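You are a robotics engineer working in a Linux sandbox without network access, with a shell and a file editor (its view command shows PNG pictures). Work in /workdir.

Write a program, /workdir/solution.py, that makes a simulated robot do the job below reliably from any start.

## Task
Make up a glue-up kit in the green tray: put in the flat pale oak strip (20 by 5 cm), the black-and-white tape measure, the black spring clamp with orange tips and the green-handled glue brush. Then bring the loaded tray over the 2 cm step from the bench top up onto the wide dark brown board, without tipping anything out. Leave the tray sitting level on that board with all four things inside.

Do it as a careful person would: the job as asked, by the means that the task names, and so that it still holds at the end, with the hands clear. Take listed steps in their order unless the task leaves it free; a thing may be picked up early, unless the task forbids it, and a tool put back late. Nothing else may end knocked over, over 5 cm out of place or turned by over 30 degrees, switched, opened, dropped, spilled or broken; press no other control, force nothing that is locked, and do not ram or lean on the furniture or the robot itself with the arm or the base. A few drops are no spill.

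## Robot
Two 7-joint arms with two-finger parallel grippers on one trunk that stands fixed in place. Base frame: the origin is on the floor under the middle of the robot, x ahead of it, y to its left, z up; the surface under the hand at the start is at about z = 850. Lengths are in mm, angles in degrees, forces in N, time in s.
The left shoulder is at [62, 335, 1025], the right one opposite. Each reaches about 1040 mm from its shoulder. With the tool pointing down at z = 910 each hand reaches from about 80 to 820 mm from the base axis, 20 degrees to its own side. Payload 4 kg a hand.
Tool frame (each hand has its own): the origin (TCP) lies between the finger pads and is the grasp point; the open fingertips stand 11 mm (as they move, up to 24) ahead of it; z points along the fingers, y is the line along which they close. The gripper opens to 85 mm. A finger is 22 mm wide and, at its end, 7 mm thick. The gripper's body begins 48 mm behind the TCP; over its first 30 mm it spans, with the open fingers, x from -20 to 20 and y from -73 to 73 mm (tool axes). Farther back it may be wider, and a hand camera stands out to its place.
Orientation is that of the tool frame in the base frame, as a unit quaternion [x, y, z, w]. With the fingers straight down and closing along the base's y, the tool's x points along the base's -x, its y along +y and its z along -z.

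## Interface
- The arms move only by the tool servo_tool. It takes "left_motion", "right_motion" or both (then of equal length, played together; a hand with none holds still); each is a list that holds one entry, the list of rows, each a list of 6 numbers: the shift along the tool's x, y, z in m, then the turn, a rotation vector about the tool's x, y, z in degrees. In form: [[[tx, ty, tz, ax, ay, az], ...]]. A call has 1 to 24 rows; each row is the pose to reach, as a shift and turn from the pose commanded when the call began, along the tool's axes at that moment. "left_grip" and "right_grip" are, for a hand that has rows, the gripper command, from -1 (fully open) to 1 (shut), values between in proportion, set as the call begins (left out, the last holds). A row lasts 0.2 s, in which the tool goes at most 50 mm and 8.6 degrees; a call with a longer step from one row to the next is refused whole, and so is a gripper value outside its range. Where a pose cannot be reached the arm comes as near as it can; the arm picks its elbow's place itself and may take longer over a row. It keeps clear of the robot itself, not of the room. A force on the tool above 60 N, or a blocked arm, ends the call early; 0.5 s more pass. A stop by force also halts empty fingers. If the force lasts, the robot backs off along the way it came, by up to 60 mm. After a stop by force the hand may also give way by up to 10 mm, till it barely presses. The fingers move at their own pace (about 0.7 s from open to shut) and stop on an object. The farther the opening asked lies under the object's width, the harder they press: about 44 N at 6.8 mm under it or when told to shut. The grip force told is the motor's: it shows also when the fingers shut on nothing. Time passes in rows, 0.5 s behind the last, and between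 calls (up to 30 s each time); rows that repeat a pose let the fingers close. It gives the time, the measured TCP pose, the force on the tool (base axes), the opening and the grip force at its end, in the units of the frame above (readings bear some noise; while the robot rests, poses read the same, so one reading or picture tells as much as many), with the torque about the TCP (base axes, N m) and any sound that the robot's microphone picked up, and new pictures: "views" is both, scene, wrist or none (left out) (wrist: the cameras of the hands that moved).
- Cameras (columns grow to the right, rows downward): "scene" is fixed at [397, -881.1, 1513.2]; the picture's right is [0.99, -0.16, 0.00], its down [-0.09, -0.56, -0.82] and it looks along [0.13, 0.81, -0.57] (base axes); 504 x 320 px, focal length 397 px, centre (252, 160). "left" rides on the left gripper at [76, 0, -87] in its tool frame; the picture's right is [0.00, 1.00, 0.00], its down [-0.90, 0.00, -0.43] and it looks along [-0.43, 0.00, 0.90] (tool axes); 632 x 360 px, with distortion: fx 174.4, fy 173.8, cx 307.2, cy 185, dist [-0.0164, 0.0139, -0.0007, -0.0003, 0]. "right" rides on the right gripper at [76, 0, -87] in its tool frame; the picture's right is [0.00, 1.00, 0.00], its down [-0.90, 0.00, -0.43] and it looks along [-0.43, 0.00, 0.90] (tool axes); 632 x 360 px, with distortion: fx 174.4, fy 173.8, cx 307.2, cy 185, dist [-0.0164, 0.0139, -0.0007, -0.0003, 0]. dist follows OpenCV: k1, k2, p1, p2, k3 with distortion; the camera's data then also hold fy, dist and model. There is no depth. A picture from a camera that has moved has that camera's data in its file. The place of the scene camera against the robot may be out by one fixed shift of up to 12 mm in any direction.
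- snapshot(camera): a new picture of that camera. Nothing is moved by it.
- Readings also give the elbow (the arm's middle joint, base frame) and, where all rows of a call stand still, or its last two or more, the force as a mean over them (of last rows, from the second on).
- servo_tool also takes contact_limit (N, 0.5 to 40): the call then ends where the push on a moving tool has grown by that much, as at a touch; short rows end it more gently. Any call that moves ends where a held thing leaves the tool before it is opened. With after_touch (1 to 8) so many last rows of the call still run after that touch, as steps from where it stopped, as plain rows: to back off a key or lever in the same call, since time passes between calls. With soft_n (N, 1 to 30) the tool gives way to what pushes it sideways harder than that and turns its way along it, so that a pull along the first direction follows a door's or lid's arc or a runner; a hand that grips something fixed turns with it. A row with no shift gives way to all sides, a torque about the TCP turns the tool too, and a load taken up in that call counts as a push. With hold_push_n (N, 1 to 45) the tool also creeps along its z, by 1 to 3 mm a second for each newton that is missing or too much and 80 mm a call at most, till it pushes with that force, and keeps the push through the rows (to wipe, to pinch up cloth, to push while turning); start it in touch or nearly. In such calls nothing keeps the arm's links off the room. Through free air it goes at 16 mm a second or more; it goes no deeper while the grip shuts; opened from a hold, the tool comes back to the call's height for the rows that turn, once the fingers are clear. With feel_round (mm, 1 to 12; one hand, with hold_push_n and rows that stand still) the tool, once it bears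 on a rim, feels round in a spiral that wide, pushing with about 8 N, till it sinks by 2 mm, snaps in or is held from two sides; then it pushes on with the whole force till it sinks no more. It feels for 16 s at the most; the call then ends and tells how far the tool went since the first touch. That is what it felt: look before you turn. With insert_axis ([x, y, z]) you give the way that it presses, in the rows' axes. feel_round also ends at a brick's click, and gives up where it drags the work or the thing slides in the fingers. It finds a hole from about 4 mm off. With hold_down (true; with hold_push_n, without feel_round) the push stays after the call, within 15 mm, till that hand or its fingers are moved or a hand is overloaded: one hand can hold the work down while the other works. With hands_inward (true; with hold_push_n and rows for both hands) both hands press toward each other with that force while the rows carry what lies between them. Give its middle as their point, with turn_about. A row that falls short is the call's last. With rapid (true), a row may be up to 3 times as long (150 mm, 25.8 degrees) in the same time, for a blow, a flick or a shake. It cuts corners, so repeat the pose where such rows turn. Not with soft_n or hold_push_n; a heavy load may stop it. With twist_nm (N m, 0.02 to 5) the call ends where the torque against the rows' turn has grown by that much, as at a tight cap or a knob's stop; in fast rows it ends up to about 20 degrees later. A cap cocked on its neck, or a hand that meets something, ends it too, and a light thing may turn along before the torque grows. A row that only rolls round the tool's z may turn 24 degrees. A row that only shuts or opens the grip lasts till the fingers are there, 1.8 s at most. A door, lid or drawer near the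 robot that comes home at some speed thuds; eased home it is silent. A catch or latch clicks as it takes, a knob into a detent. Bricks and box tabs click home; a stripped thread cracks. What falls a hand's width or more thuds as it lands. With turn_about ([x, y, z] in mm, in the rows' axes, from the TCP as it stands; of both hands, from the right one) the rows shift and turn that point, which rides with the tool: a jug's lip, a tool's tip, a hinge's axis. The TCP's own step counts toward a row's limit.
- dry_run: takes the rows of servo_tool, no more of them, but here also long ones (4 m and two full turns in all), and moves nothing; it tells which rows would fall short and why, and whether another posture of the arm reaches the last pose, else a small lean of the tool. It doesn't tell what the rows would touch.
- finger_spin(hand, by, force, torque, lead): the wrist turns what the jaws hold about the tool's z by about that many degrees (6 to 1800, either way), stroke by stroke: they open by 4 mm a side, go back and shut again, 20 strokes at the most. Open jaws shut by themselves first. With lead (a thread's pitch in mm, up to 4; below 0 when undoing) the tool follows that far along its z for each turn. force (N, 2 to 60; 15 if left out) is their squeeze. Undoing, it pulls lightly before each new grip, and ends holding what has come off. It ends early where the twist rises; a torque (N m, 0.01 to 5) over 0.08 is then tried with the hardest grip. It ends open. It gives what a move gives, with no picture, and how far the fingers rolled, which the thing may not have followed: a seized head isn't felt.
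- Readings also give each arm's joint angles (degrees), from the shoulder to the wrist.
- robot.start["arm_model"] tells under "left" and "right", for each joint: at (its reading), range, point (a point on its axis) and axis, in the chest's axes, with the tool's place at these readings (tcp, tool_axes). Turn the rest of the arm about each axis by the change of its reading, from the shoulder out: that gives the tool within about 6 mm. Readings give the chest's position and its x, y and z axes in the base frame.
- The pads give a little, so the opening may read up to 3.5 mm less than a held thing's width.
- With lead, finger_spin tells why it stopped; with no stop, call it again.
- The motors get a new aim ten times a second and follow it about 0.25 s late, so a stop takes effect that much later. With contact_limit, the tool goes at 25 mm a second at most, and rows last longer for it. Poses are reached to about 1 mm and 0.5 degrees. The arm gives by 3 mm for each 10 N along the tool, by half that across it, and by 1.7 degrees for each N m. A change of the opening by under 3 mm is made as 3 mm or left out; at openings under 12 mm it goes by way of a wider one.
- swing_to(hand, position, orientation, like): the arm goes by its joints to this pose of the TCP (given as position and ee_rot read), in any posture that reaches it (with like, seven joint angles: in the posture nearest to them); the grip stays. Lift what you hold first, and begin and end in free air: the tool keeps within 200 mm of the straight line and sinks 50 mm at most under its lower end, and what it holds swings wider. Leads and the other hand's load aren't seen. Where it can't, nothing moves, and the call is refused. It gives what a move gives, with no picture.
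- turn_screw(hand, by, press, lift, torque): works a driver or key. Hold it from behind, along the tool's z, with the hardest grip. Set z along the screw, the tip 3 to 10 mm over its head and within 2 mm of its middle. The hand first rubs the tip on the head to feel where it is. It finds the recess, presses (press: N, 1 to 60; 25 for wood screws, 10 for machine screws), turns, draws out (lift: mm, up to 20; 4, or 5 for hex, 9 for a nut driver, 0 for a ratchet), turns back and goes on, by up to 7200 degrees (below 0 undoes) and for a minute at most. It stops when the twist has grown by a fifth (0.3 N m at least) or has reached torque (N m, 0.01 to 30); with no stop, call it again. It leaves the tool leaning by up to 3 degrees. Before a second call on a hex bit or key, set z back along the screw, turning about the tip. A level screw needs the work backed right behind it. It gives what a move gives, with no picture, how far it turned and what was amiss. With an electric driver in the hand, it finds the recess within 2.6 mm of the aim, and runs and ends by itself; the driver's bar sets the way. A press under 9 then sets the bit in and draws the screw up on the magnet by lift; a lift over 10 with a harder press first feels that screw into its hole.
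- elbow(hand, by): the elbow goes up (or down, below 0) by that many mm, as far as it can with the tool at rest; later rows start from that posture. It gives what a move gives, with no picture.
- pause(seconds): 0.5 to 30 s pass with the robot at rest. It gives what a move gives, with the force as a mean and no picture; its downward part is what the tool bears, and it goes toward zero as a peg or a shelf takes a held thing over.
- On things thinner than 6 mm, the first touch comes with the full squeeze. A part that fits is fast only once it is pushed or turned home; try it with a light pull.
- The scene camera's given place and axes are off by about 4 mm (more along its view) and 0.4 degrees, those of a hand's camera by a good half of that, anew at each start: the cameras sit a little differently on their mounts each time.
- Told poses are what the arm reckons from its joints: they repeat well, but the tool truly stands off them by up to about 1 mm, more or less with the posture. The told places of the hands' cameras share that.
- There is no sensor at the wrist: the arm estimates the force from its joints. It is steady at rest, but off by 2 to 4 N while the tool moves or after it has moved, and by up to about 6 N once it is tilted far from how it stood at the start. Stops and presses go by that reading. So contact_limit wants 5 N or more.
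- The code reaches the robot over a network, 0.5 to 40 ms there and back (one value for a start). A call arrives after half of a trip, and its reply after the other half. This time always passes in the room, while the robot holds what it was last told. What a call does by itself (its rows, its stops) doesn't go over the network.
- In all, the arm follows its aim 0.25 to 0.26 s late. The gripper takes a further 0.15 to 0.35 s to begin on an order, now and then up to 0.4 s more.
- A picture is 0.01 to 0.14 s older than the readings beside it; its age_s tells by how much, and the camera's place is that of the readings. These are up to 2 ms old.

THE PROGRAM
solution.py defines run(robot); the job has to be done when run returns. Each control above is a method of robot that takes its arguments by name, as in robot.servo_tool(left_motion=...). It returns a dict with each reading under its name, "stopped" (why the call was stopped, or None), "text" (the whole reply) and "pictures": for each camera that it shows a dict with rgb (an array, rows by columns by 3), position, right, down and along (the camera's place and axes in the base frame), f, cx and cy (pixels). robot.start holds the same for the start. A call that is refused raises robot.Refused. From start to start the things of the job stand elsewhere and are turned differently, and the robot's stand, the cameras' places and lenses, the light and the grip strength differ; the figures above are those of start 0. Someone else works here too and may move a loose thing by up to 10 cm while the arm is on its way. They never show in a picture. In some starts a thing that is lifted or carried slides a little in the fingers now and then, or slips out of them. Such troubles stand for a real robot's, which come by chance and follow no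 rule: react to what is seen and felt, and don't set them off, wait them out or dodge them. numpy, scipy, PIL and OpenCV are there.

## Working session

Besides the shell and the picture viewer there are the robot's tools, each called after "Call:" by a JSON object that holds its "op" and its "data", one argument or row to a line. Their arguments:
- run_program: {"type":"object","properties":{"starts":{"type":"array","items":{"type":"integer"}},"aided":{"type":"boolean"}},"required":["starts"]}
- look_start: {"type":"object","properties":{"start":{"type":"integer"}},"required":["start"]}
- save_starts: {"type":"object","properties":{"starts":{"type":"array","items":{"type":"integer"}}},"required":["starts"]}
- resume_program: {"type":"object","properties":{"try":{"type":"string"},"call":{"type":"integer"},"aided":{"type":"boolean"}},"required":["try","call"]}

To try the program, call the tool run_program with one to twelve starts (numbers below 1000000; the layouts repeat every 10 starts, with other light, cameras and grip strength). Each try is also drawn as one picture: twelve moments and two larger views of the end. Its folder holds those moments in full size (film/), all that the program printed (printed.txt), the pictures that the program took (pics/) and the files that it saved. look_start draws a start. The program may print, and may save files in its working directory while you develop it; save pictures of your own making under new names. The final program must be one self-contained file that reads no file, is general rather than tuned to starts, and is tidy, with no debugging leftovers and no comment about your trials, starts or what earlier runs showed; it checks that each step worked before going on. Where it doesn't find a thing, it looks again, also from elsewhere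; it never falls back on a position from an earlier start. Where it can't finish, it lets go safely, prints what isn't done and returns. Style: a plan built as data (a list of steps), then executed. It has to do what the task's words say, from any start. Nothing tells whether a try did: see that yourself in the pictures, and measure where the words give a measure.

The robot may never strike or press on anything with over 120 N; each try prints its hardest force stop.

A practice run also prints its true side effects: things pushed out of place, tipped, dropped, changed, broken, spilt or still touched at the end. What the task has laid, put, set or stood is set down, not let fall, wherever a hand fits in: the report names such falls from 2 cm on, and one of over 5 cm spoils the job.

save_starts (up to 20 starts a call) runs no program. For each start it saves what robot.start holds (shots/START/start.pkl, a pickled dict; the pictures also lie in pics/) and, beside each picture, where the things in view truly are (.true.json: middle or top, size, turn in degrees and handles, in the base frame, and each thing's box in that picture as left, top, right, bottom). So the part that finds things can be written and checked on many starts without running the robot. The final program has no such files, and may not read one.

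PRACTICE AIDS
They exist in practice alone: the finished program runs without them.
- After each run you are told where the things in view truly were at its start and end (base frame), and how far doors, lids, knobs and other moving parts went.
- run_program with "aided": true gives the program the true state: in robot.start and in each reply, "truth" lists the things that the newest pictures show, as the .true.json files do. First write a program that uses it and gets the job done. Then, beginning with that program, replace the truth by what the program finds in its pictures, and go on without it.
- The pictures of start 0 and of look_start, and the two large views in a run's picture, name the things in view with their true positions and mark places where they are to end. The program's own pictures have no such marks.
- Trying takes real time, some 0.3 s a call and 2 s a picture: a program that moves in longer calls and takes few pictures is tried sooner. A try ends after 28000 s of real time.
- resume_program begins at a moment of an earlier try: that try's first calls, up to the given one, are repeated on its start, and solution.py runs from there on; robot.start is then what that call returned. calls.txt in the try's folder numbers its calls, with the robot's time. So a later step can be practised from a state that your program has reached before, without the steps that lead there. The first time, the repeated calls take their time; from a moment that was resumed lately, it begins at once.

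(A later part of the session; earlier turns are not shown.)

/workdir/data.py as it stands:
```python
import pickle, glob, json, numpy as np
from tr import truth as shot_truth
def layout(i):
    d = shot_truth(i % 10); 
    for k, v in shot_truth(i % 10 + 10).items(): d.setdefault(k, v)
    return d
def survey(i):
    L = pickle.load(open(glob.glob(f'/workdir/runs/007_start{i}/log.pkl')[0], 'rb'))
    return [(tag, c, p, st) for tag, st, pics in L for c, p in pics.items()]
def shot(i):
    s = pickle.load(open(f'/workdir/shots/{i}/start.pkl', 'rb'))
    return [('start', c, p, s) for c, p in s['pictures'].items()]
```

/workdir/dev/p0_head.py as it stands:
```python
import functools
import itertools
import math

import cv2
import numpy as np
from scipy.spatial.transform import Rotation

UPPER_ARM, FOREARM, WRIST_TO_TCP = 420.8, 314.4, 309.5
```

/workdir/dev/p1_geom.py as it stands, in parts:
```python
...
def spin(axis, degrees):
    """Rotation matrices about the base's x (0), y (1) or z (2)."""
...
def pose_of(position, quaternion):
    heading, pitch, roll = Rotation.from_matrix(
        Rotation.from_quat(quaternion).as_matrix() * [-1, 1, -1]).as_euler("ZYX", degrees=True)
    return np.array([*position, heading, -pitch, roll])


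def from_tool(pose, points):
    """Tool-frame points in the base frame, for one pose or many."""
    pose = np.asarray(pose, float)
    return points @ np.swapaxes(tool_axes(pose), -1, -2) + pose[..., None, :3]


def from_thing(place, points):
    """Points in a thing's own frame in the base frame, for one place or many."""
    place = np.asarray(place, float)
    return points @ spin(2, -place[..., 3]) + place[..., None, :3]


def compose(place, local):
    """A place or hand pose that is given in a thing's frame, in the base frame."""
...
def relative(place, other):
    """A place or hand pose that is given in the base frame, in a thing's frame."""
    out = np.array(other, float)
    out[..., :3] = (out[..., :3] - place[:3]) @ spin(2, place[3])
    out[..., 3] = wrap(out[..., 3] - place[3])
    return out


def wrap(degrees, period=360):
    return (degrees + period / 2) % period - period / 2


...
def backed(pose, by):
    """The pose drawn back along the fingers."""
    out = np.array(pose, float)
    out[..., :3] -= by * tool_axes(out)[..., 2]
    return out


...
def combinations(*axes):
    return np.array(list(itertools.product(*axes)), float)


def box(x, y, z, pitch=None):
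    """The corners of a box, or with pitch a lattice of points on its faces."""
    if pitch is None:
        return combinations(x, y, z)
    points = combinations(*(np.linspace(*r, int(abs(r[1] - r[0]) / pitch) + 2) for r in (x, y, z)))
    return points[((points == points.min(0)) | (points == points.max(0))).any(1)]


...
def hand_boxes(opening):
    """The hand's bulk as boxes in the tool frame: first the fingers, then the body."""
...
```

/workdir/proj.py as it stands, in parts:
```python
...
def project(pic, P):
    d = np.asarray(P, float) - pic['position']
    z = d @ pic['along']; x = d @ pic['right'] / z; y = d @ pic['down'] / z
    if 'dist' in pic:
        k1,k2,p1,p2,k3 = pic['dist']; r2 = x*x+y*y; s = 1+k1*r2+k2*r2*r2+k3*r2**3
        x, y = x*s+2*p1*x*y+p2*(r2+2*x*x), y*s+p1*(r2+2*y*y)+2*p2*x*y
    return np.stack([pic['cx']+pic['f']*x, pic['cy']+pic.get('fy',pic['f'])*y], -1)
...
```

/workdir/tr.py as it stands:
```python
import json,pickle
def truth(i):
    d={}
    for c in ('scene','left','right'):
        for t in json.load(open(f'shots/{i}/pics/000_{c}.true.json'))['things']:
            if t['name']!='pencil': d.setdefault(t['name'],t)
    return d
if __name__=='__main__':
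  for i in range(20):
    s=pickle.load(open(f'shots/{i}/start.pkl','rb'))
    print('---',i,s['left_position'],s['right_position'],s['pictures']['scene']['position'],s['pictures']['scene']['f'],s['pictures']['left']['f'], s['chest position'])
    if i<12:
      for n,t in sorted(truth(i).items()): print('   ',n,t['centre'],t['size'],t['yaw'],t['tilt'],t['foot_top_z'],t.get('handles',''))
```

View /workdir/v/h.png

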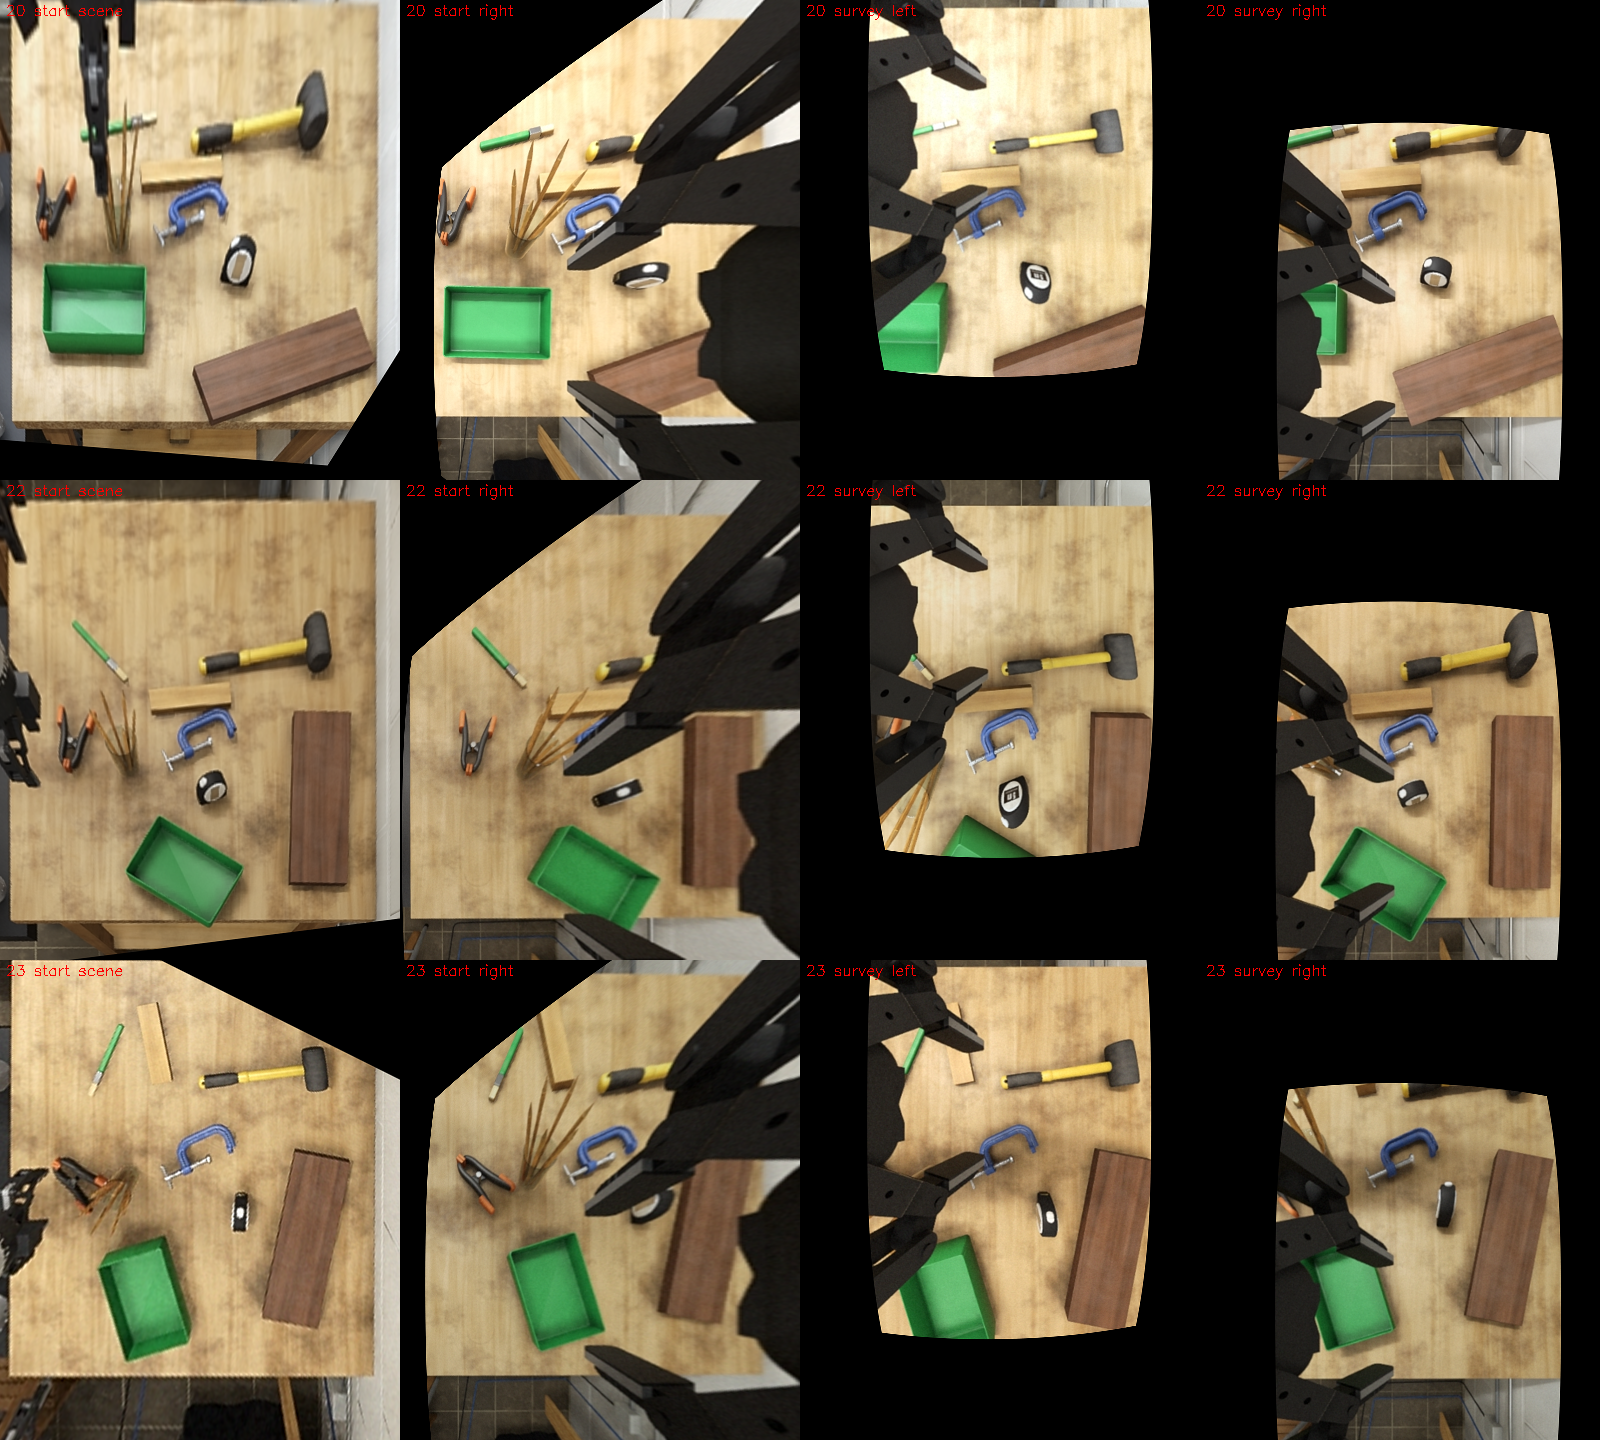

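```bash
cd /workdir; cat > col.py <<'E'
from data import *
from proj import *
import sys; sys.path.insert(0,'dev')
exec(open('dev/p0_head.py').read()+open('dev/p1_geom.py').read())
import collections
S=collections.defaultdict(list); benches=[]
def samp(p,P):
    uv=project(p,P); ok=((P-p['position'])@p['along']>50)&(uv[:,0]>2)&(uv[:,0]<p['rgb'].shape[1]-3)&(uv[:,1]>2)&(uv[:,1]<(p['rgb'].shape[0]-3 if 'dist' not in p else 205))
    uv=np.round(uv[ok]).astype(int); return p['rgb'][uv[:,1],uv[:,0]].astype(float)
for i in list(range(30)):
    V=shot(i) if i<20 else survey(i); T=layout(i)
    def pts(n,x,y,z): 
        t=T[n]; return from_thing([*t['centre'][:2],850,t['yaw']], combinations(np.linspace(*x,9),np.linspace(*y,5),[z]))
    for tag,c,p,st in V:
        if tag=='park': continue
        B=samp(p,combinations(np.arange(220,1050,10),np.arange(-380,560,10),[850]))
        w=B[(B[:,0]>B[:,1])&(B[:,1]>1.1*B[:,2])&(B[:,0]>100)]
        b=np.median(w,0); benches.append(b)
        def add(n,C):
            if len(C)<10: return
            L=np.log((C+4)/(b+4)); S[n].append(np.median(np.c_[L[:,1],L[:,0]-L[:,1],L[:,2]-L[:,1]],0))
        L=np.log((w+4)/(b+4)); S['bench px'].extend(np.c_[L[:,1],L[:,0]-L[:,1],L[:,2]-L[:,1]][::40])
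        add('strip',samp(p,pts('oak offcut',(-90,90),(-18,18),18)))
        add('board',samp(p,pts('short walnut board',(-190,190),(-55,55),22)))
        add('tray',samp(p,pts('green order tray',(-90,90),(-50,50),25)))
        if c!='scene':
            add('handle',samp(p,pts('glue brush',(-20,90),(-2,2),8)))
            add('ferrule',samp(p,pts('glue brush',(-52,-40),(-2,2),8)))
            add('bristle',samp(p,pts('glue brush',(-88,-70),(-2,2),8)))
            add('orange',samp(p,pts('spring clamp',(-70,-42),(16,19),14)))
            add('arm',samp(p,pts('spring clamp',(-10,40),(-3,1),14)))
            if 'g clamp' in T: add('gclamp',samp(p,pts('g clamp',(-15,55),(35,40),15)))
            cx,cy=T['pencil cup']['centre'][:2]
            add('pencil',samp(p,np.array([[cx+(28+s*.21)*np.cos(a),cy+(28+s*.21)*np.sin(a),928+s] for a in np.radians(np.arange(0,360,60)) for s in range(10,50,5)])))
print('bench rgb',np.percentile(benches,[0,10,50,90,100],axis=0).round())
for n,v in S.items():
    q=np.percentile(v,[2,15,50,85,98],axis=0)
    print('%-9s'%n,len(v),' l',q[:,0].round(2),' r',q[:,1].round(2),' b',q[:,2].round(2))
E
python3 col.py
```

```text
bench rgb [[168. 141.  97.]
 [188. 160. 110.]
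 [212. 186. 137.]
 [241. 211. 158.]
 [255. 237. 196.]]
bench px  9914  l [-0.65 -0.3   0.    0.1   0.18]  r [-0.07 -0.03  0.    0.05  0.16]  b [-0.18 -0.03  0.01  0.06  0.12]
strip     61  l [-0.5  -0.05  0.07  0.11  0.16]  r [-0.06 -0.01  0.02  0.04  0.11]  b [-0.15 -0.11 -0.08 -0.04 -0.02]
board     49  l [-0.64 -0.6  -0.51 -0.47 -0.43]  r [0.08 0.1  0.13 0.15 0.16]  b [0.06 0.07 0.09 0.1  0.12]
tray      78  l [-0.23 -0.15 -0.07  0.01  0.07]  r [-1.13 -1.02 -0.88 -0.73 -0.6 ]  b [-0.37 -0.3  -0.22 -0.14 -0.01]
handle    59  l [-0.29  0.03  0.08  0.13  0.21]  r [-0.95 -0.75 -0.66 -0.53 -0.43]  b [-0.36 -0.21 -0.16 -0.07  0.01]
ferrule   60  l [-0.52 -0.22 -0.05  0.22  0.3 ]  r [-0.15 -0.14 -0.13 -0.1   0.03]  b [0.   0.24 0.26 0.28 0.31]
bristle   60  l [-0.17  0.13  0.22  0.25  0.29]  r [-0.16 -0.13 -0.08 -0.06 -0.01]  b [-0.04  0.06  0.09  0.14  0.19]
orange    60  l [-0.61 -0.37 -0.19 -0.06 -0.01]  r [-0.02  0.15  0.25  0.33  0.43]  b [-0.34 -0.23 -0.14 -0.08  0.19]
arm       60  l [-1.32 -1.06 -0.74 -0.53 -0.33]  r [-0.14 -0.13 -0.11 -0.08 -0.01]  b [0.09 0.22 0.25 0.27 0.28]
pencil    47  l [-0.64 -0.54 -0.46 -0.39 -0.31]  r [0.13 0.16 0.19 0.22 0.24]  b [-0.45 -0.39 -0.34 -0.3  -0.24]
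gclamp    17  l [-1.1  -0.99 -0.6  -0.41 -0.22]  r [-0.47 -0.44 -0.35 -0.32 -0.3 ]  b [0.65 0.67 0.7  0.82 0.87]
```

```bash
cd /workdir/dev; cat > p2_view.py <<'E'
# ---------------------------------------------------------------- pictures

def ramp(value, none, full):
    return np.clip((value - none) / (full - none), 0, 1)


def sample(image, pixels):
    """The image's values at these pixels (any leading shape), 0 outside it."""
    flat = pixels.reshape(-1, pixels.shape[-2], 2).astype(np.float32)
    out = cv2.remap(image, flat, None, cv2.INTER_LINEAR)
    return out.reshape(pixels.shape[:-1] + image.shape[2:])


def ground(area, cell, z):
    """A lattice of points over area (x from, x to, y from, y to), rows by y and columns by x."""
    x, y = np.meshgrid(np.arange(area[0], area[1], cell), np.arange(area[2], area[3], cell))
    return np.stack([x, y, np.full(x.shape, z)], -1).astype(np.float32)


class View:
    """One picture, with the robot masked out and its colours told against the bench's own."""

    def __init__(self, picture, robot_bulk):
        self.lens = picture
        self.eye = np.asarray(picture["position"], np.float32)
        self.axes = np.array([picture["right"], picture["down"], picture["along"]], np.float32).T
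        self.on_hand = "dist" in picture
        rgb = picture["rgb"].astype(np.float32)
        self.clear = self._unhidden(rgb, robot_bulk)
        self.tone = np.log((cv2.GaussianBlur(rgb, (0, 0), 0.6) + 4) / (self._bench_colour(rgb) + 4))
        self.maps = {}

    def pixels(self, points):
        local = (np.asarray(points, np.float32) - self.eye) @ self.axes
        depth = np.maximum(local[..., 2], 1e-3)
        x, y = np.clip(local[..., 0] / depth, -3, 3), np.clip(local[..., 1] / depth, -3, 3)
        if self.on_hand:
            k1, k2, p1, p2, k3 = (float(k) for k in self.lens["dist"])
            r2 = np.minimum(x * x + y * y, 6)
            scale = 1 + r2 * (k1 + r2 * (k2 + r2 * k3))
            x, y = (x * scale + 2 * p1 * x * y + p2 * (r2 + 2 * x * x),
                    y * scale + 2 * p2 * x * y + p1 * (r2 + 2 * y * y))
        return np.stack([self.lens["cx"] + self.lens["f"] * x,
                         self.lens["cy"] + self.lens.get("fy", self.lens["f"]) * y], -1)

    def weight(self, points):
        """How much this view counts at these points: 0 where hidden, more where it sees finely."""
        ray = np.asarray(points, np.float32) - self.eye
        far = np.linalg.norm(ray, axis=-1)
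        fine = self.lens["f"] / far * np.abs(ray[..., 2]) / far
        return sample(self.clear, self.pixels(points)) * fine * (1 if self.on_hand else 0.6)

    def _unhidden(self, rgb, robot_bulk):
        hidden = np.zeros(rgb.shape[:2], np.uint8)
        for points in robot_bulk:
            points = points[(points - self.eye) @ self.axes[:, 2] > 15]
            if len(points) > 2:
                cv2.fillConvexPoly(hidden, cv2.convexHull(self.pixels(points).astype(np.int32)), 1)
        hidden = cv2.dilate(hidden, np.ones((9, 9), np.uint8))
        hidden[[0, 1, -2, -1]] = hidden[:, [0, 1, -2, -1]] = 1
        return (1 - hidden).astype(np.float32)

    def _bench_colour(self, rgb):
        pixels = self.pixels(ground(WORK_AREA, 8, BENCH))
        seen = sample(rgb, pixels)[sample(self.clear, pixels) > 0.9]
        red, green, blue = seen.T
        wood = seen[(red > green) & (green > 1.12 * blue) & (green > 0.75 * red) & (red > 110)]
        return np.median(wood, axis=0) if len(wood) > 20 else np.float32([212, 186, 137])

    def colour(self, kind, blur=0):
        """How much each pixel looks like that kind of surface, from 0 to 1."""
        if (kind, blur) not in self.maps:
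            if blur:
                self.maps[kind, blur] = cv2.GaussianBlur(self.colour(kind), (0, 0), blur)
            elif kind == "tone":
                self.maps[kind, blur] = self.tone
            else:
                light = self.tone[..., 1]
                self.maps[kind, blur] = COLOURS[kind](light, self.tone[..., 0] - light, self.tone[..., 2] - light)
        return self.maps[kind, blur]


# Each rule takes a pixel's lightness, redness and blueness as logarithms against the bench's colour.
COLOURS = {
    "green": lambda l, r, b: ramp(-r - np.maximum(b, 0), 0.12, 0.45),
    "brown": lambda l, r, b: np.min([ramp(l, -0.22, -0.4), ramp(r + b, 0.07, 0.16), ramp(b, -0.08, 0),
                                     ramp(r, -0.02, 0.05), ramp(r, 0.4, 0.3)], axis=0),
    "orange": lambda l, r, b: ramp(r + 0.3 * np.minimum(b + 0.15, 0) + 0.25 * np.minimum(l + 0.3, 0), 0.11, 0.24),
    "grey": lambda l, r, b: np.min([np.maximum(ramp(b - r, 0.13, 0.3), ramp(l, -1.0, -1.5) * ramp(r, 0.1, 0)),
                                    ramp(b, 0.62, 0.48), ramp(r, -0.45, -0.3)], axis=0),
    "black": lambda l, r, b: ramp(l, -0.7, -1.2) * ramp(r, 0.12, 0) * ramp(r, -0.5, -0.35),
    "white": lambda l, r, b: ramp(l, -0.35, -0.1) * ramp(b, 0.13, 0.22) * ramp(r, -0.35, -0.25),
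    "pencil": lambda l, r, b: np.min([ramp(r, 0.04, 0.13), ramp(b, -0.1, -0.25), ramp(l, -0.1, -0.3)], axis=0),
    "oak": lambda l, r, b: np.min([ramp(b, 0.0, -0.08), ramp(b, -0.5, -0.35), ramp(r, -0.25, -0.15),
                                   ramp(r, 0.25, 0.17)], axis=0),
    "wood": lambda l, r, b: np.min([ramp(b - r, 0.25, 0.15), ramp(b + 0.8 * r, -0.38, -0.25), ramp(r, -0.25, -0.15),
                                    ramp(l, -1.5, -1.1)], axis=0),
}


def robot_bulk(readings, shoulders):
    """Both arms as a list of convex point clouds."""
    bulk = []
    for hand in HANDS:
        pose = pose_of(readings[hand + "_position"], readings[hand + "_ee_rot"])
        fingers, body = hand_boxes(min(readings[hand + "_finger_gap"], 85))
        bulk += [from_tool(pose, box(*b, 20)) for b in fingers + body[:3]]
        joints = [shoulders[hand] - [0, 0, 280], shoulders[hand], np.array(readings[hand + "_elbow"]),
                  backed(pose, WRIST_TO_TCP)[:3]]
        link = box(*[(-42, 42)] * 3)
        bulk += [np.vstack([a + link, b + link]) for a, b in zip(joints[:-1], joints[1:])]
    return bulk


E
cat >> p0_head.py <<'E'
HANDS = ("left", "right")
BENCH = 850.0
WORK_AREA = (150, 1130, -560, 700)

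E
cd ..; cat > vdev.py <<'E'
from data import *
import os,time
for f in ('p0_head','p1_geom','p2_view','p3_find'):
    if os.path.exists(f'/workdir/dev/{f}.py'): exec(open(f'/workdir/dev/{f}.py').read())
SH={'left':np.array([60.,330,1025]),'right':np.array([60.,-330,1025])}
def mk(V): return [View(p,robot_bulk(st,SH)) for tag,c,p,st in V]
def false(v):
    im=np.zeros(v.tone.shape,np.float32)
    for k,c in dict(green=(0,255,0),brown=(160,0,160),orange=(0,0,255),grey=(160,100,60),white=(95,155,195),pencil=(0,128,128),oak=(0,110,110)).items():
        im+=v.colour(k)[...,None]*np.float32(c)
    im=im*(0.35+0.65*v.clear[...,None])+ (1-v.clear[...,None])*np.float32([0,0,50])
    return np.clip(im,0,255).astype(np.uint8)
E
python3 - <<'E'
from vdev import *
rows=[]
for V in (survey(20)[3],shot(13)[1],survey(22)[0],survey(23)[4]):
    v=mk([V])[0]
    b=(v.tone[...,2]-v.tone[...,1]); b=cv2.cvtColor(np.clip(128-b*600,0,255).astype(np.uint8),cv2.COLOR_GRAY2BGR)
    rows.append(np.hstack([cv2.resize(x,(600,342)) for x in (V[2]['rgb'][:,:,::-1],false(v),b)]))
cv2.imwrite('v/h.png',np.vstack(rows))
E
```

```text
(no output)
```

View /workdir/v/h.png

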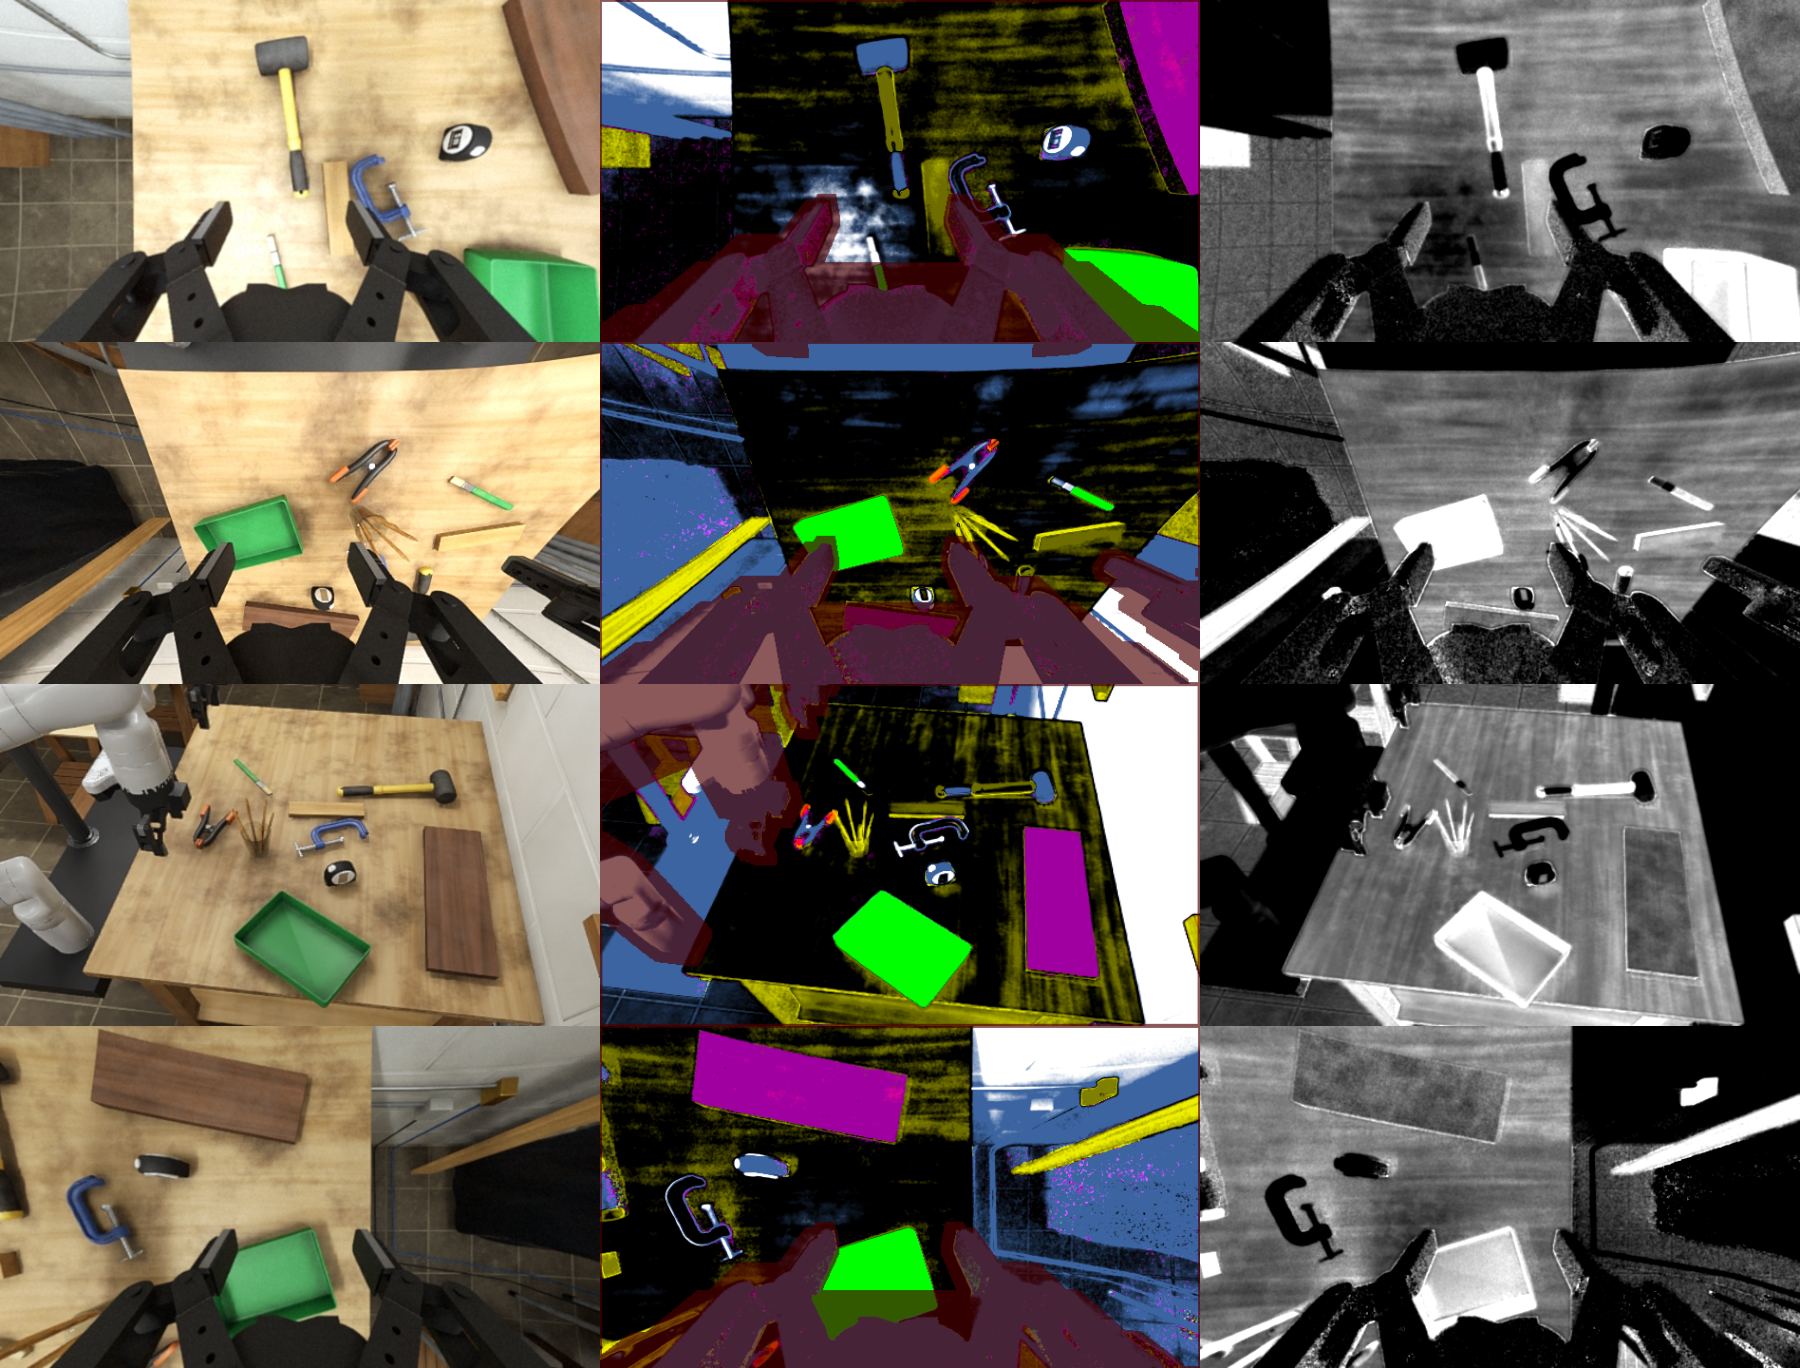

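```bash
cd /workdir/dev; python3 - <<'E'
s=open('p2_view.py').read()
a=s.index('    "grey": lambda'); b=s.index('    "pencil": lambda')
s=s[:a]+'''    "grey": lambda l, r, b: np.min([np.maximum(ramp(b - r, 0.13, 0.3), ramp(l, -1.0, -1.5) * ramp(r, 0.1, 0)),
                                    ramp(b, 0.62, 0.48), ramp(r, -0.45, -0.3),
                                    np.maximum(ramp(l, 0.05, -0.1), ramp(b, 0.19, 0.25))], axis=0),
    "black": lambda l, r, b: ramp(l, -0.7, -1.2) * ramp(r, 0.12, 0) * ramp(r, -0.5, -0.35),
    "white": lambda l, r, b: ramp(l, -0.45, -0.2) * ramp(b, 0.13, 0.22) * ramp(r, -0.35, -0.25),
'''+s[b:]
open('p2_view.py','w').write(s)
E
cat > p3_find.py <<'E'
# ---------------------------------------------------------------- the things, and finding them

@dataclasses.dataclass(eq=False)
class Shape:
    """A thing as it lies: convex parts, each with its colour, and the ways to take hold of it."""
    parts: list             # (colour, corners in the thing's frame)
    period: float = 180     # it looks the same after this turn
    grips: tuple = ()       # (offsets along the jaws' line, jaws' bearing, width, fingertip height)
    marks: tuple = ()       # (colour, least share of the outline's area)
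    by_edges: bool = False  # fitted by any edges rather than by those of its colour
    cell: float = 3

    def __post_init__(self):
        self.corners = np.vstack([corners for _, corners in self.parts])
        self.radius = np.hypot(*self.corners[:, :2].T).max()
        self.height = self.corners[:, 2].max()


def bar(a, b, half, z):
    """A level bar from a to b."""
    a, b = np.array(a, float), np.array(b, float)
    side = half * np.array([a[1] - b[1], b[0] - a[0]]) / np.linalg.norm(b - a)
    return np.array([[*(end + s * side), h] for end in (a, b) for s in (1, -1) for h in z])


def clamp_parts():
    half = [("orange", bar((-76, 38.5), (-32, 34.5), 5, (3, 20))),
            ("grey", bar((-34, 27), (-5, 21.5), 6, (5, 18))),
            ("grey", bar((-5, 21.5), (46, 19), 6.5, (5, 18))),
            ("grey", bar((46, 19), (62, 12), 5, (6, 17)))]
    jaws = ("orange", box((54, 75), (-7.5, 7.5), (4, 19)))
    return half + [(colour, corners * [1, -1, 1]) for colour, corners in half] + [jaws]


def pencil_parts():
    return [("pencil", np.vstack([box((r - 3, r + 3), (-3, 3), (z,)) for r, z in ends]) @ spin(2, bearing))
            for bearing in range(0, 360, 60)
            for ends in (((24, 60), (31, 95)), ((31, 95), (39, 130)))]


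TAPE_PROFILE = [(-33, 0), (33, 0)] + [(33.5 * math.cos(a), 33.5 + 33.5 * math.sin(a))
                                      for a in np.linspace(0, math.pi, 9)]
TAPE_MARKS = (("black", 0.15), ("white", 0.03))

# Each thing has one shape for each way it can lie.
SHAPES = {
    "tray": [Shape([("green", box((-119.5, 119.5), (-79.5, 79.5), (0, 50)))], cell=6)],
    "board": [Shape([("brown", box((-210, 210), (-70, 70), z)) for z in ((0, 22), (22,))],
                    marks=(("brown", 0.3),), by_edges=True, cell=6)],
    "cup": [Shape(pencil_parts(), period=60)],
    "strip": [Shape([("oak", box((-100, 100), (-25, 25), z)) for z in ((0, 18), (18,))],
                    grips=(((0, -12, 12, -24, 24, -38, 38), 0, 50, 5),), marks=(("oak", 0.35),), by_edges=True)],
    "tape": [Shape([("grey", np.array([(u, v, z) for u, z in TAPE_PROFILE for v in (-16, 16)]))],
                   grips=(((0,), 0, 32, 27),), marks=TAPE_MARKS),
             Shape([("grey", np.array([(u, v - 33.5, z) for u, v in TAPE_PROFILE for z in (1, 32)]))], period=360,
                   grips=(((0,), 0, 67, 10), ((0,), 90, 68, 10)), marks=TAPE_MARKS)],
    "clamp": [Shape(clamp_parts(), period=360, grips=(((20, 26), 0, 57, 4),))],
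    "brush": [Shape([("green", box((-30, 97), (-7, 7), (2, 11))), ("grey", box((-60, -31), (-7, 7), (2, 11)))],
                    period=360, grips=(((-5, 15, -25, 35, -45), 0, 16, 2.5),))],
}


@dataclasses.dataclass
class Sighting:
    shape: Shape
    place: np.ndarray
    quality: float      # the share of its outline that the pictures bear out
    seen: float         # how many whole outlines were in view


def fused(views, colour, points):
    """The views' weighted verdict on this colour at these points."""
    total = weights = 0
    for view in views:
        weight = view.weight(points)
        total = total + weight * sample(view.colour(colour), view.pixels(points))
        weights = weights + weight
    return total / (weights + 0.01)


def footprint(corners, origin, cell, size):
    mask = np.zeros(size, np.uint8)
    hull = cv2.convexHull(np.round((corners[:, :2] - origin) / cell * 16).astype(np.int32))
    return cv2.fillConvexPoly(mask, hull, 1, shift=4)


def disc(cells):
    return cv2.getStructuringElement(cv2.MORPH_ELLIPSE, (2 * cells + 1, 2 * cells + 1))


def likely_places(shape, views, area, z, count):
    """Slides the shape's plan over the bench, at every turn, and gives the best matches."""
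    cell, half = shape.cell, int(shape.radius / shape.cell) + 6
    wide = np.add(area, np.array([-1, 1, -1, 1]) * half * cell)
    layers = {}
    for colour, corners in shape.parts:
        layers.setdefault((colour, corners[:, 2].mean().round()), []).append(corners)
    maps = {key: fused(views, key[0], ground(wide, cell, z + key[1])) for key in layers}
    yaws = np.arange(0, shape.period, 6 if shape.radius > 60 else 15)
    scores = []
    for yaw in yaws:
        score = 0
        for key, parts in layers.items():
            inside = np.max([footprint(c @ spin(2, -yaw), -half * cell, cell, (2 * half + 1,) * 2) for c in parts], 0)
            ring = cv2.dilate(inside, disc(4)) - cv2.dilate(inside, disc(1))
            kernel = np.float32(inside / inside.sum() - 0.8 * ring / ring.sum())
            score = score + cv2.matchTemplate(maps[key], kernel, cv2.TM_CCORR)
        scores.append(score)
    best, turn = np.max(scores, 0), np.argmax(scores, 0)
    places = []
    for _ in range(count):
        row, column = np.unravel_index(best.argmax(), best.shape)
        places.append(np.array([area[0] + column * cell, area[2] + row * cell, z, yaws[turn[row, column]]], float))
        cv2.circle(best, (int(column), int(row)), 8, -9, -1)
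    return places


def outline(view, corners, place):
    """Points of a part's outline in this view (thing's frame), their outward normals and weights."""
    pixels = view.pixels(from_thing(place, corners))
    ring = cv2.convexHull(pixels, returnPoints=False)[:, 0]
    points, normals, lengths = [], [], []
    for a, b in zip(ring, np.roll(ring, -1)):
        edge, length = pixels[b] - pixels[a], np.linalg.norm(corners[b] - corners[a])
        count = int(min(length / 8, 16)) + 1
        normal = np.array([edge[1], -edge[0]]) / (np.linalg.norm(edge) + 1e-6)
        points.extend(np.linspace(corners[a], corners[b], 2 * count + 1)[1::2])
        normals.extend([normal * np.sign(normal @ (pixels[a] - pixels.mean(0)))] * count)
        lengths.extend([length / count] * count)
    return np.array(points), np.array(normals), np.array(lengths)


def agreement(shape, views, place, trials, blur):
    """For each trial place, the share of the outline that the views bear out; and how much is in view."""
    total, weights, seen = np.zeros(len(trials)), 1e-6, 0
    for view in views:
        shown = whole = 0
        for colour, corners in shape.parts:
            points, normals, lengths = outline(view, corners, place)
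            weight = lengths * view.weight(from_thing(place, points))
            whole, shown = whole + lengths.sum(), shown + lengths[weight > 0].sum()
            if not weight.any():
                continue
            pixels = view.pixels(from_thing(trials, points))
            image = view.colour("tone" if shape.by_edges else colour, blur)
            step = sample(image, pixels - 1.5 * blur * normals) - sample(image, pixels + 1.5 * blur * normals)
            if shape.by_edges:
                step = np.linalg.norm(step @ EDGE_MIX, axis=-1)
                step = step / (step + 0.08)
            total, weights = total + step @ weight, weights + weight.sum()
        seen += shown / whole
    return total / weights, seen


# Turns a step in log red, green and blue into steps of lightness, redness and blueness.
EDGE_MIX = np.float32([[0, 1, 0], [0.5, -1, -1.5], [0, 0, 1.5]])


def fit(shape, views, place, reach=9.0):
    """Moves the shape from a rough place, by up to about reach, till its outline suits the views."""
    steps = combinations(*[range(-3, 4)] * 2, [0], range(-3, 4)) * [1, 1, 0, 57 / shape.radius]
    for step, blur in ((reach / 3, 1.6), (1.2, 1.0), (0.5, 1.0)):
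        trials = place + steps * step
        share, seen = agreement(shape, views, place, trials, blur)
        best = np.argmax(share - 1e-4 * np.abs(steps).sum(1))
        place = trials[best]
    return Sighting(shape, place, share[best], seen)


def colour_share(sighting, views, colour):
    """The share of the thing's area in the pictures that has this colour."""
    total, weights = 0, 1e-6
    corners = from_thing(sighting.place, sighting.shape.corners)
    for view in views:
        inside = footprint(view.pixels(corners), 0, 1, view.clear.shape) * view.clear
        total, weights = total + (inside * view.colour(colour)).sum(), weights + inside.sum()
    return total / weights


def find(name, views, area, z=BENCH, count=4):
    """The best sighting of the thing with its middle in this area and its underside at z, or None."""
    close = [view for view in views if view.on_hand]
    found = []
    for shape in SHAPES[name]:
        for place in likely_places(shape, views, area, z, count):
            sighting = fit(shape, close, place, 15)
            if sighting.seen < 0.6:
                sighting = fit(shape, views, place, 15)
            if sighting.seen > 0.35 and all(colour_share(sighting, views, c) > least for c, least in shape.marks):
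                found.append(sighting)
    return sorted(found, key=lambda s: -s.quality)


E
sed -i 's/^import functools/import dataclasses\nimport functools/' p0_head.py
cd ..; cat >> vdev.py <<'E'
NAMES={'tray':'green order tray','board':'short walnut board','cup':'pencil cup','strip':'oak offcut','tape':'tape measure','clamp':'spring clamp','brush':'glue brush'}
def true_place(n,t):
    p=np.array([*t['centre'][:2],t['foot_top_z'][0],t['yaw']],float)
    if n=='clamp': p=compose(p,[0,-21.5,0,0]); p[2]=t['centre'][2]-12
    return p
def err(n,s,t):
    d=relative(true_place(n,t),s.place); d[3]=wrap(d[3],s.shape.period); return d
E
cat > t1.py <<'E'
from vdev import *
import sys
for i in map(int,sys.argv[1:]):
    V=shot(i) if i<20 else survey(i)[:5]; vs=mk(V); T=layout(i); out=[]; t0=time.time()
    for n in NAMES:
        F=find(n,vs,WORK_AREA)
        if not F: out.append(f'{n}: NONE'); continue
        s=F[0]; e=err(n,s,T[NAMES[n]])
        other=[f.quality for f in F if np.hypot(*(f.place-s.place)[:2])>30]
        bad=np.hypot(e[0],e[1])>6 or abs(e[3])>(8 if n in('tape','cup') else 2.5) or s.shape is not SHAPES[n][0]
        out.append(f"{n} {s.quality:.2f}/{max(other,default=0):.2f}"+(f" !{SHAPES[n].index(s.shape)}({e[0]:.0f},{e[1]:.0f},{e[3]:.0f} s{s.seen:.1f})" if bad else ''))
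    print(i,' | '.join(out),f'{time.time()-t0:.0f}s',flush=True)
E
(python3 t1.py 20 21 22 23 24 25 26 27 28 29 > a.txt & python3 t1.py 0 1 2 3 4 5 6 7 8 9 > b.txt; wait); cat a.txt b.txt
```

```text
20 tray 0.63/0.30 | board 0.59/0.51 | cup 0.37/0.16 | strip 0.55/0.54 | tape: NONE | clamp 0.24/0.12 | brush 0.45/0.40 3s
21 tray 0.67/0.36 | board 0.72/0.58 | cup 0.44/0.07 | strip 0.61/0.58 !0(-167,-845,-60 s1.6) | tape: NONE | clamp 0.40/0.17 | brush 0.65/0.44 3s
22 tray 0.64/0.31 | board 0.71/0.59 | cup 0.40/0.07 | strip 0.67/0.44 | tape 0.30/0.00 !1(-1,-21,177 s2.8) | clamp 0.33/0.16 | brush 0.65/0.13 3s
23 tray 0.49/0.28 | board 0.69/0.57 | cup 0.41/0.12 | strip 0.64/0.50 | tape 0.39/0.00 !0(-6,-2,5 s2.8) | clamp 0.33/0.14 | brush 0.64/0.57 3s
24 tray 0.55/0.31 | board 0.68/0.53 | cup 0.38/0.04 | strip 0.53/0.53 !0(29,269,-66 s2.3) | tape 0.28/0.00 !0(2,1,-10 s3.3) | clamp 0.28/0.13 | brush 0.54/0.50 2s
25 tray 0.66/0.37 | board 0.69/0.60 | cup 0.29/0.08 | strip 0.59/0.53 !0(-731,-548,1 s1.0) | tape 0.41/0.00 | clamp 0.43/0.09 | brush 0.68/0.55 2s
26 tray 0.67/0.34 | board 0.68/0.55 | cup 0.32/0.17 | strip 0.62/0.52 | tape: NONE | clamp 0.34/0.18 | brush 0.67/0.53 3s
27 tray 0.49/0.25 | board 0.65/0.50 | cup 0.36/0.19 | strip 0.58/0.55 | tape: NONE | clamp 0.32/0.16 | brush 0.64/0.59 3s
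28 tray 0.74/0.38 | board 0.71/0.57 | cup 0.45/0.08 | strip 0.68/0.57 | tape 0.40/0.00 | clamp 0.38/0.10 | brush 0.64/0.08 3s
29 tray 0.58/0.23 | board 0.68/0.57 | cup 0.39/0.05 | strip 0.68/0.58 | tape: NONE | clamp 0.34/0.11 | brush 0.67/0.56 3s
0 tray 0.69/0.23 | board 0.75/0.56 !0(-1,-11,0 s1.5) | cup 0.46/0.09 | strip 0.67/0.60 | tape: NONE | clamp 0.42/0.15 | brush 0.70/0.56 2s
1 tray 0.67/0.38 | board 0.71/0.61 | cup 0.43/0.11 | strip 0.72/0.67 !0(-167,-845,-60 s1.1) | tape 0.57/0.00 !0(7,-5,-8 s1.0) | clamp 0.37/0.16 | brush 0.67/0.53 2s
2 tray 0.55/0.26 | board 0.70/0.55 !0(21,12,-0 s1.2) | cup 0.29/0.14 | strip 0.63/0.56 !0(-6,2,-1 s1.2) | tape: NONE | clamp 0.29/0.15 | brush 0.56/0.44 2s
3 tray 0.55/0.26 | board 0.73/0.56 | cup 0.36/0.10 | strip 0.67/0.63 !0(-1019,125,21 s1.7) | tape: NONE | clamp 0.33/0.14 | brush 0.63/0.60 2s
4 tray 0.66/0.34 | board 0.75/0.58 | cup 0.36/0.21 | strip 0.81/0.56 !0(793,597,23 s1.0) | tape 0.34/0.00 !0(-2,3,13 s1.5) | clamp 0.40/0.17 | brush 0.65/0.52 2s
5 tray 0.58/0.35 | board 0.73/0.65 | cup 0.31/0.07 | strip 0.72/0.68 !0(-919,-410,5 s1.2) | tape 0.43/0.36 | clamp 0.27/0.12 | brush 0.50/0.39 2s
6 tray 0.74/0.00 !0(7,1,-0 s1.2) | board 0.73/0.50 !0(-2,-7,-0 s0.8) | cup 0.36/0.29 | strip 0.65/0.52 !0(4,-5,-0 s0.8) | tape: NONE | clamp 0.28/0.16 !0(-0,-1,-3 s1.9) | brush 0.66/0.56 2s
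7 tray 0.53/0.30 | board 0.74/0.64 !0(12,-5,1 s1.2) | cup 0.38/0.11 !0(-4,-5,-4 s1.1) | strip 0.68/0.48 | tape 0.56/0.00 !0(8,3,4 s1.0) | clamp 0.37/0.16 | brush 0.64/0.08 2s
8 tray 0.61/0.32 | board 0.70/0.53 | cup 0.38/0.07 | strip 0.72/0.62 !0(193,-755,-87 s1.0) | tape 0.35/0.00 !1(11,-3,-152 s0.9) | clamp 0.36/0.17 | brush 0.47/0.39 2s
9 tray 0.69/0.20 | board 0.68/0.56 !0(-1,-12,0 s1.6) | cup 0.38/0.07 | strip 0.70/0.62 !0(-167,-758,-63 s1.0) | tape: NONE | clamp 0.38/0.17 | brush 0.62/0.51 2s
```

```bash
cd /workdir; cat > t2.py <<'E'
from vdev import *
import sys
def crop(v,p,s,size=160,extra=None):
    c=v.pixels(from_thing(s.place,s.shape.corners)); m=c.mean(0); r=max(np.abs(c-m).max()*1.5,15)
    k=size/(2*r); M=np.float32([[k,0,size/2-k*m[0]],[0,k,size/2-k*m[1]]])
    im=cv2.warpAffine(np.ascontiguousarray(p['rgb'][:,:,::-1]) if extra is None else extra,M,(size,size),flags=cv2.INTER_CUBIC)
    for col,corners in s.shape.parts:
        q=v.pixels(from_thing(s.place,corners))@M[:,:2].T+M[:,2]
        cv2.polylines(im,[cv2.convexHull(q.astype(np.int32))],True,(0,0,255),1)
    return im
if __name__=='__main__':
  rows=[]; n=sys.argv[1]
  for i in (20,21,22,24,26):
    V=survey(i)[:5]; vs=mk(V); T=layout(i)
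    s=Sighting(SHAPES[n][0],true_place(n,T[NAMES[n]]),0,0); s.place[2]=850
    print(i,[(c,round(colour_share(s,vs,c),2)) for c in ('black','white','grey')],[np.round(err(n,Sighting(s.shape,p,0,0),T[NAMES[n]])) for p in likely_places(s.shape,vs,WORK_AREA,850,4)])
    rows.append(np.hstack([crop(v,x[2],s) for v,x in zip(vs,V)]+[crop(v,x[2],s,extra=false(v)) for v,x in zip(vs,V)]))
  cv2.imwrite('v/h.png',np.vstack(rows))
E
python3 t2.py tape
```

```text
20 [('black', np.float32(0.32)), ('white', np.float32(0.22)), ('grey', np.float32(0.6))] [array([489., 414.,   0., -48.]), array([-392.,  141.,    0.,   72.]), array([ -89., -405.,    0.,  -63.]), array([552., 117.,   0., -78.])]
21 [('black', np.float32(0.42)), ('white', np.float32(0.22)), ('grey', np.float32(0.73))] [array([-307.,  525.,    0.,   57.]), array([-635.,   30.,    0.,   27.]), array([394., 199.,   0., -18.]), array([416., 249.,   0., -18.])]
22 [('black', np.float32(0.4)), ('white', np.float32(0.24)), ('grey', np.float32(0.73))] [array([ 358., -486.,    0.,   68.]), array([ 443., -284.,    0.,   68.]), array([ 433., -309.,    0.,   68.]), array([ 423., -334.,    0.,   68.])]
24 [('black', np.float32(0.36)), ('white', np.float32(0.15)), ('grey', np.float32(0.6))] [array([-253.,  313.,    0.,    2.]), array([365., 326.,   0.,  32.]), array([-5.,  1.,  0.,  2.]), array([-330., -485.,    0.,    2.])]
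26 [('black', np.float32(0.27)), ('white', np.float32(0.23)), ('grey', np.float32(0.56))] [array([419., 396.,   0.,  11.]), array([421., 338.,   0.,  11.]), array([-427., -258.,    0.,   86.]), array([421., 561.,   0.,  -4.])]
```

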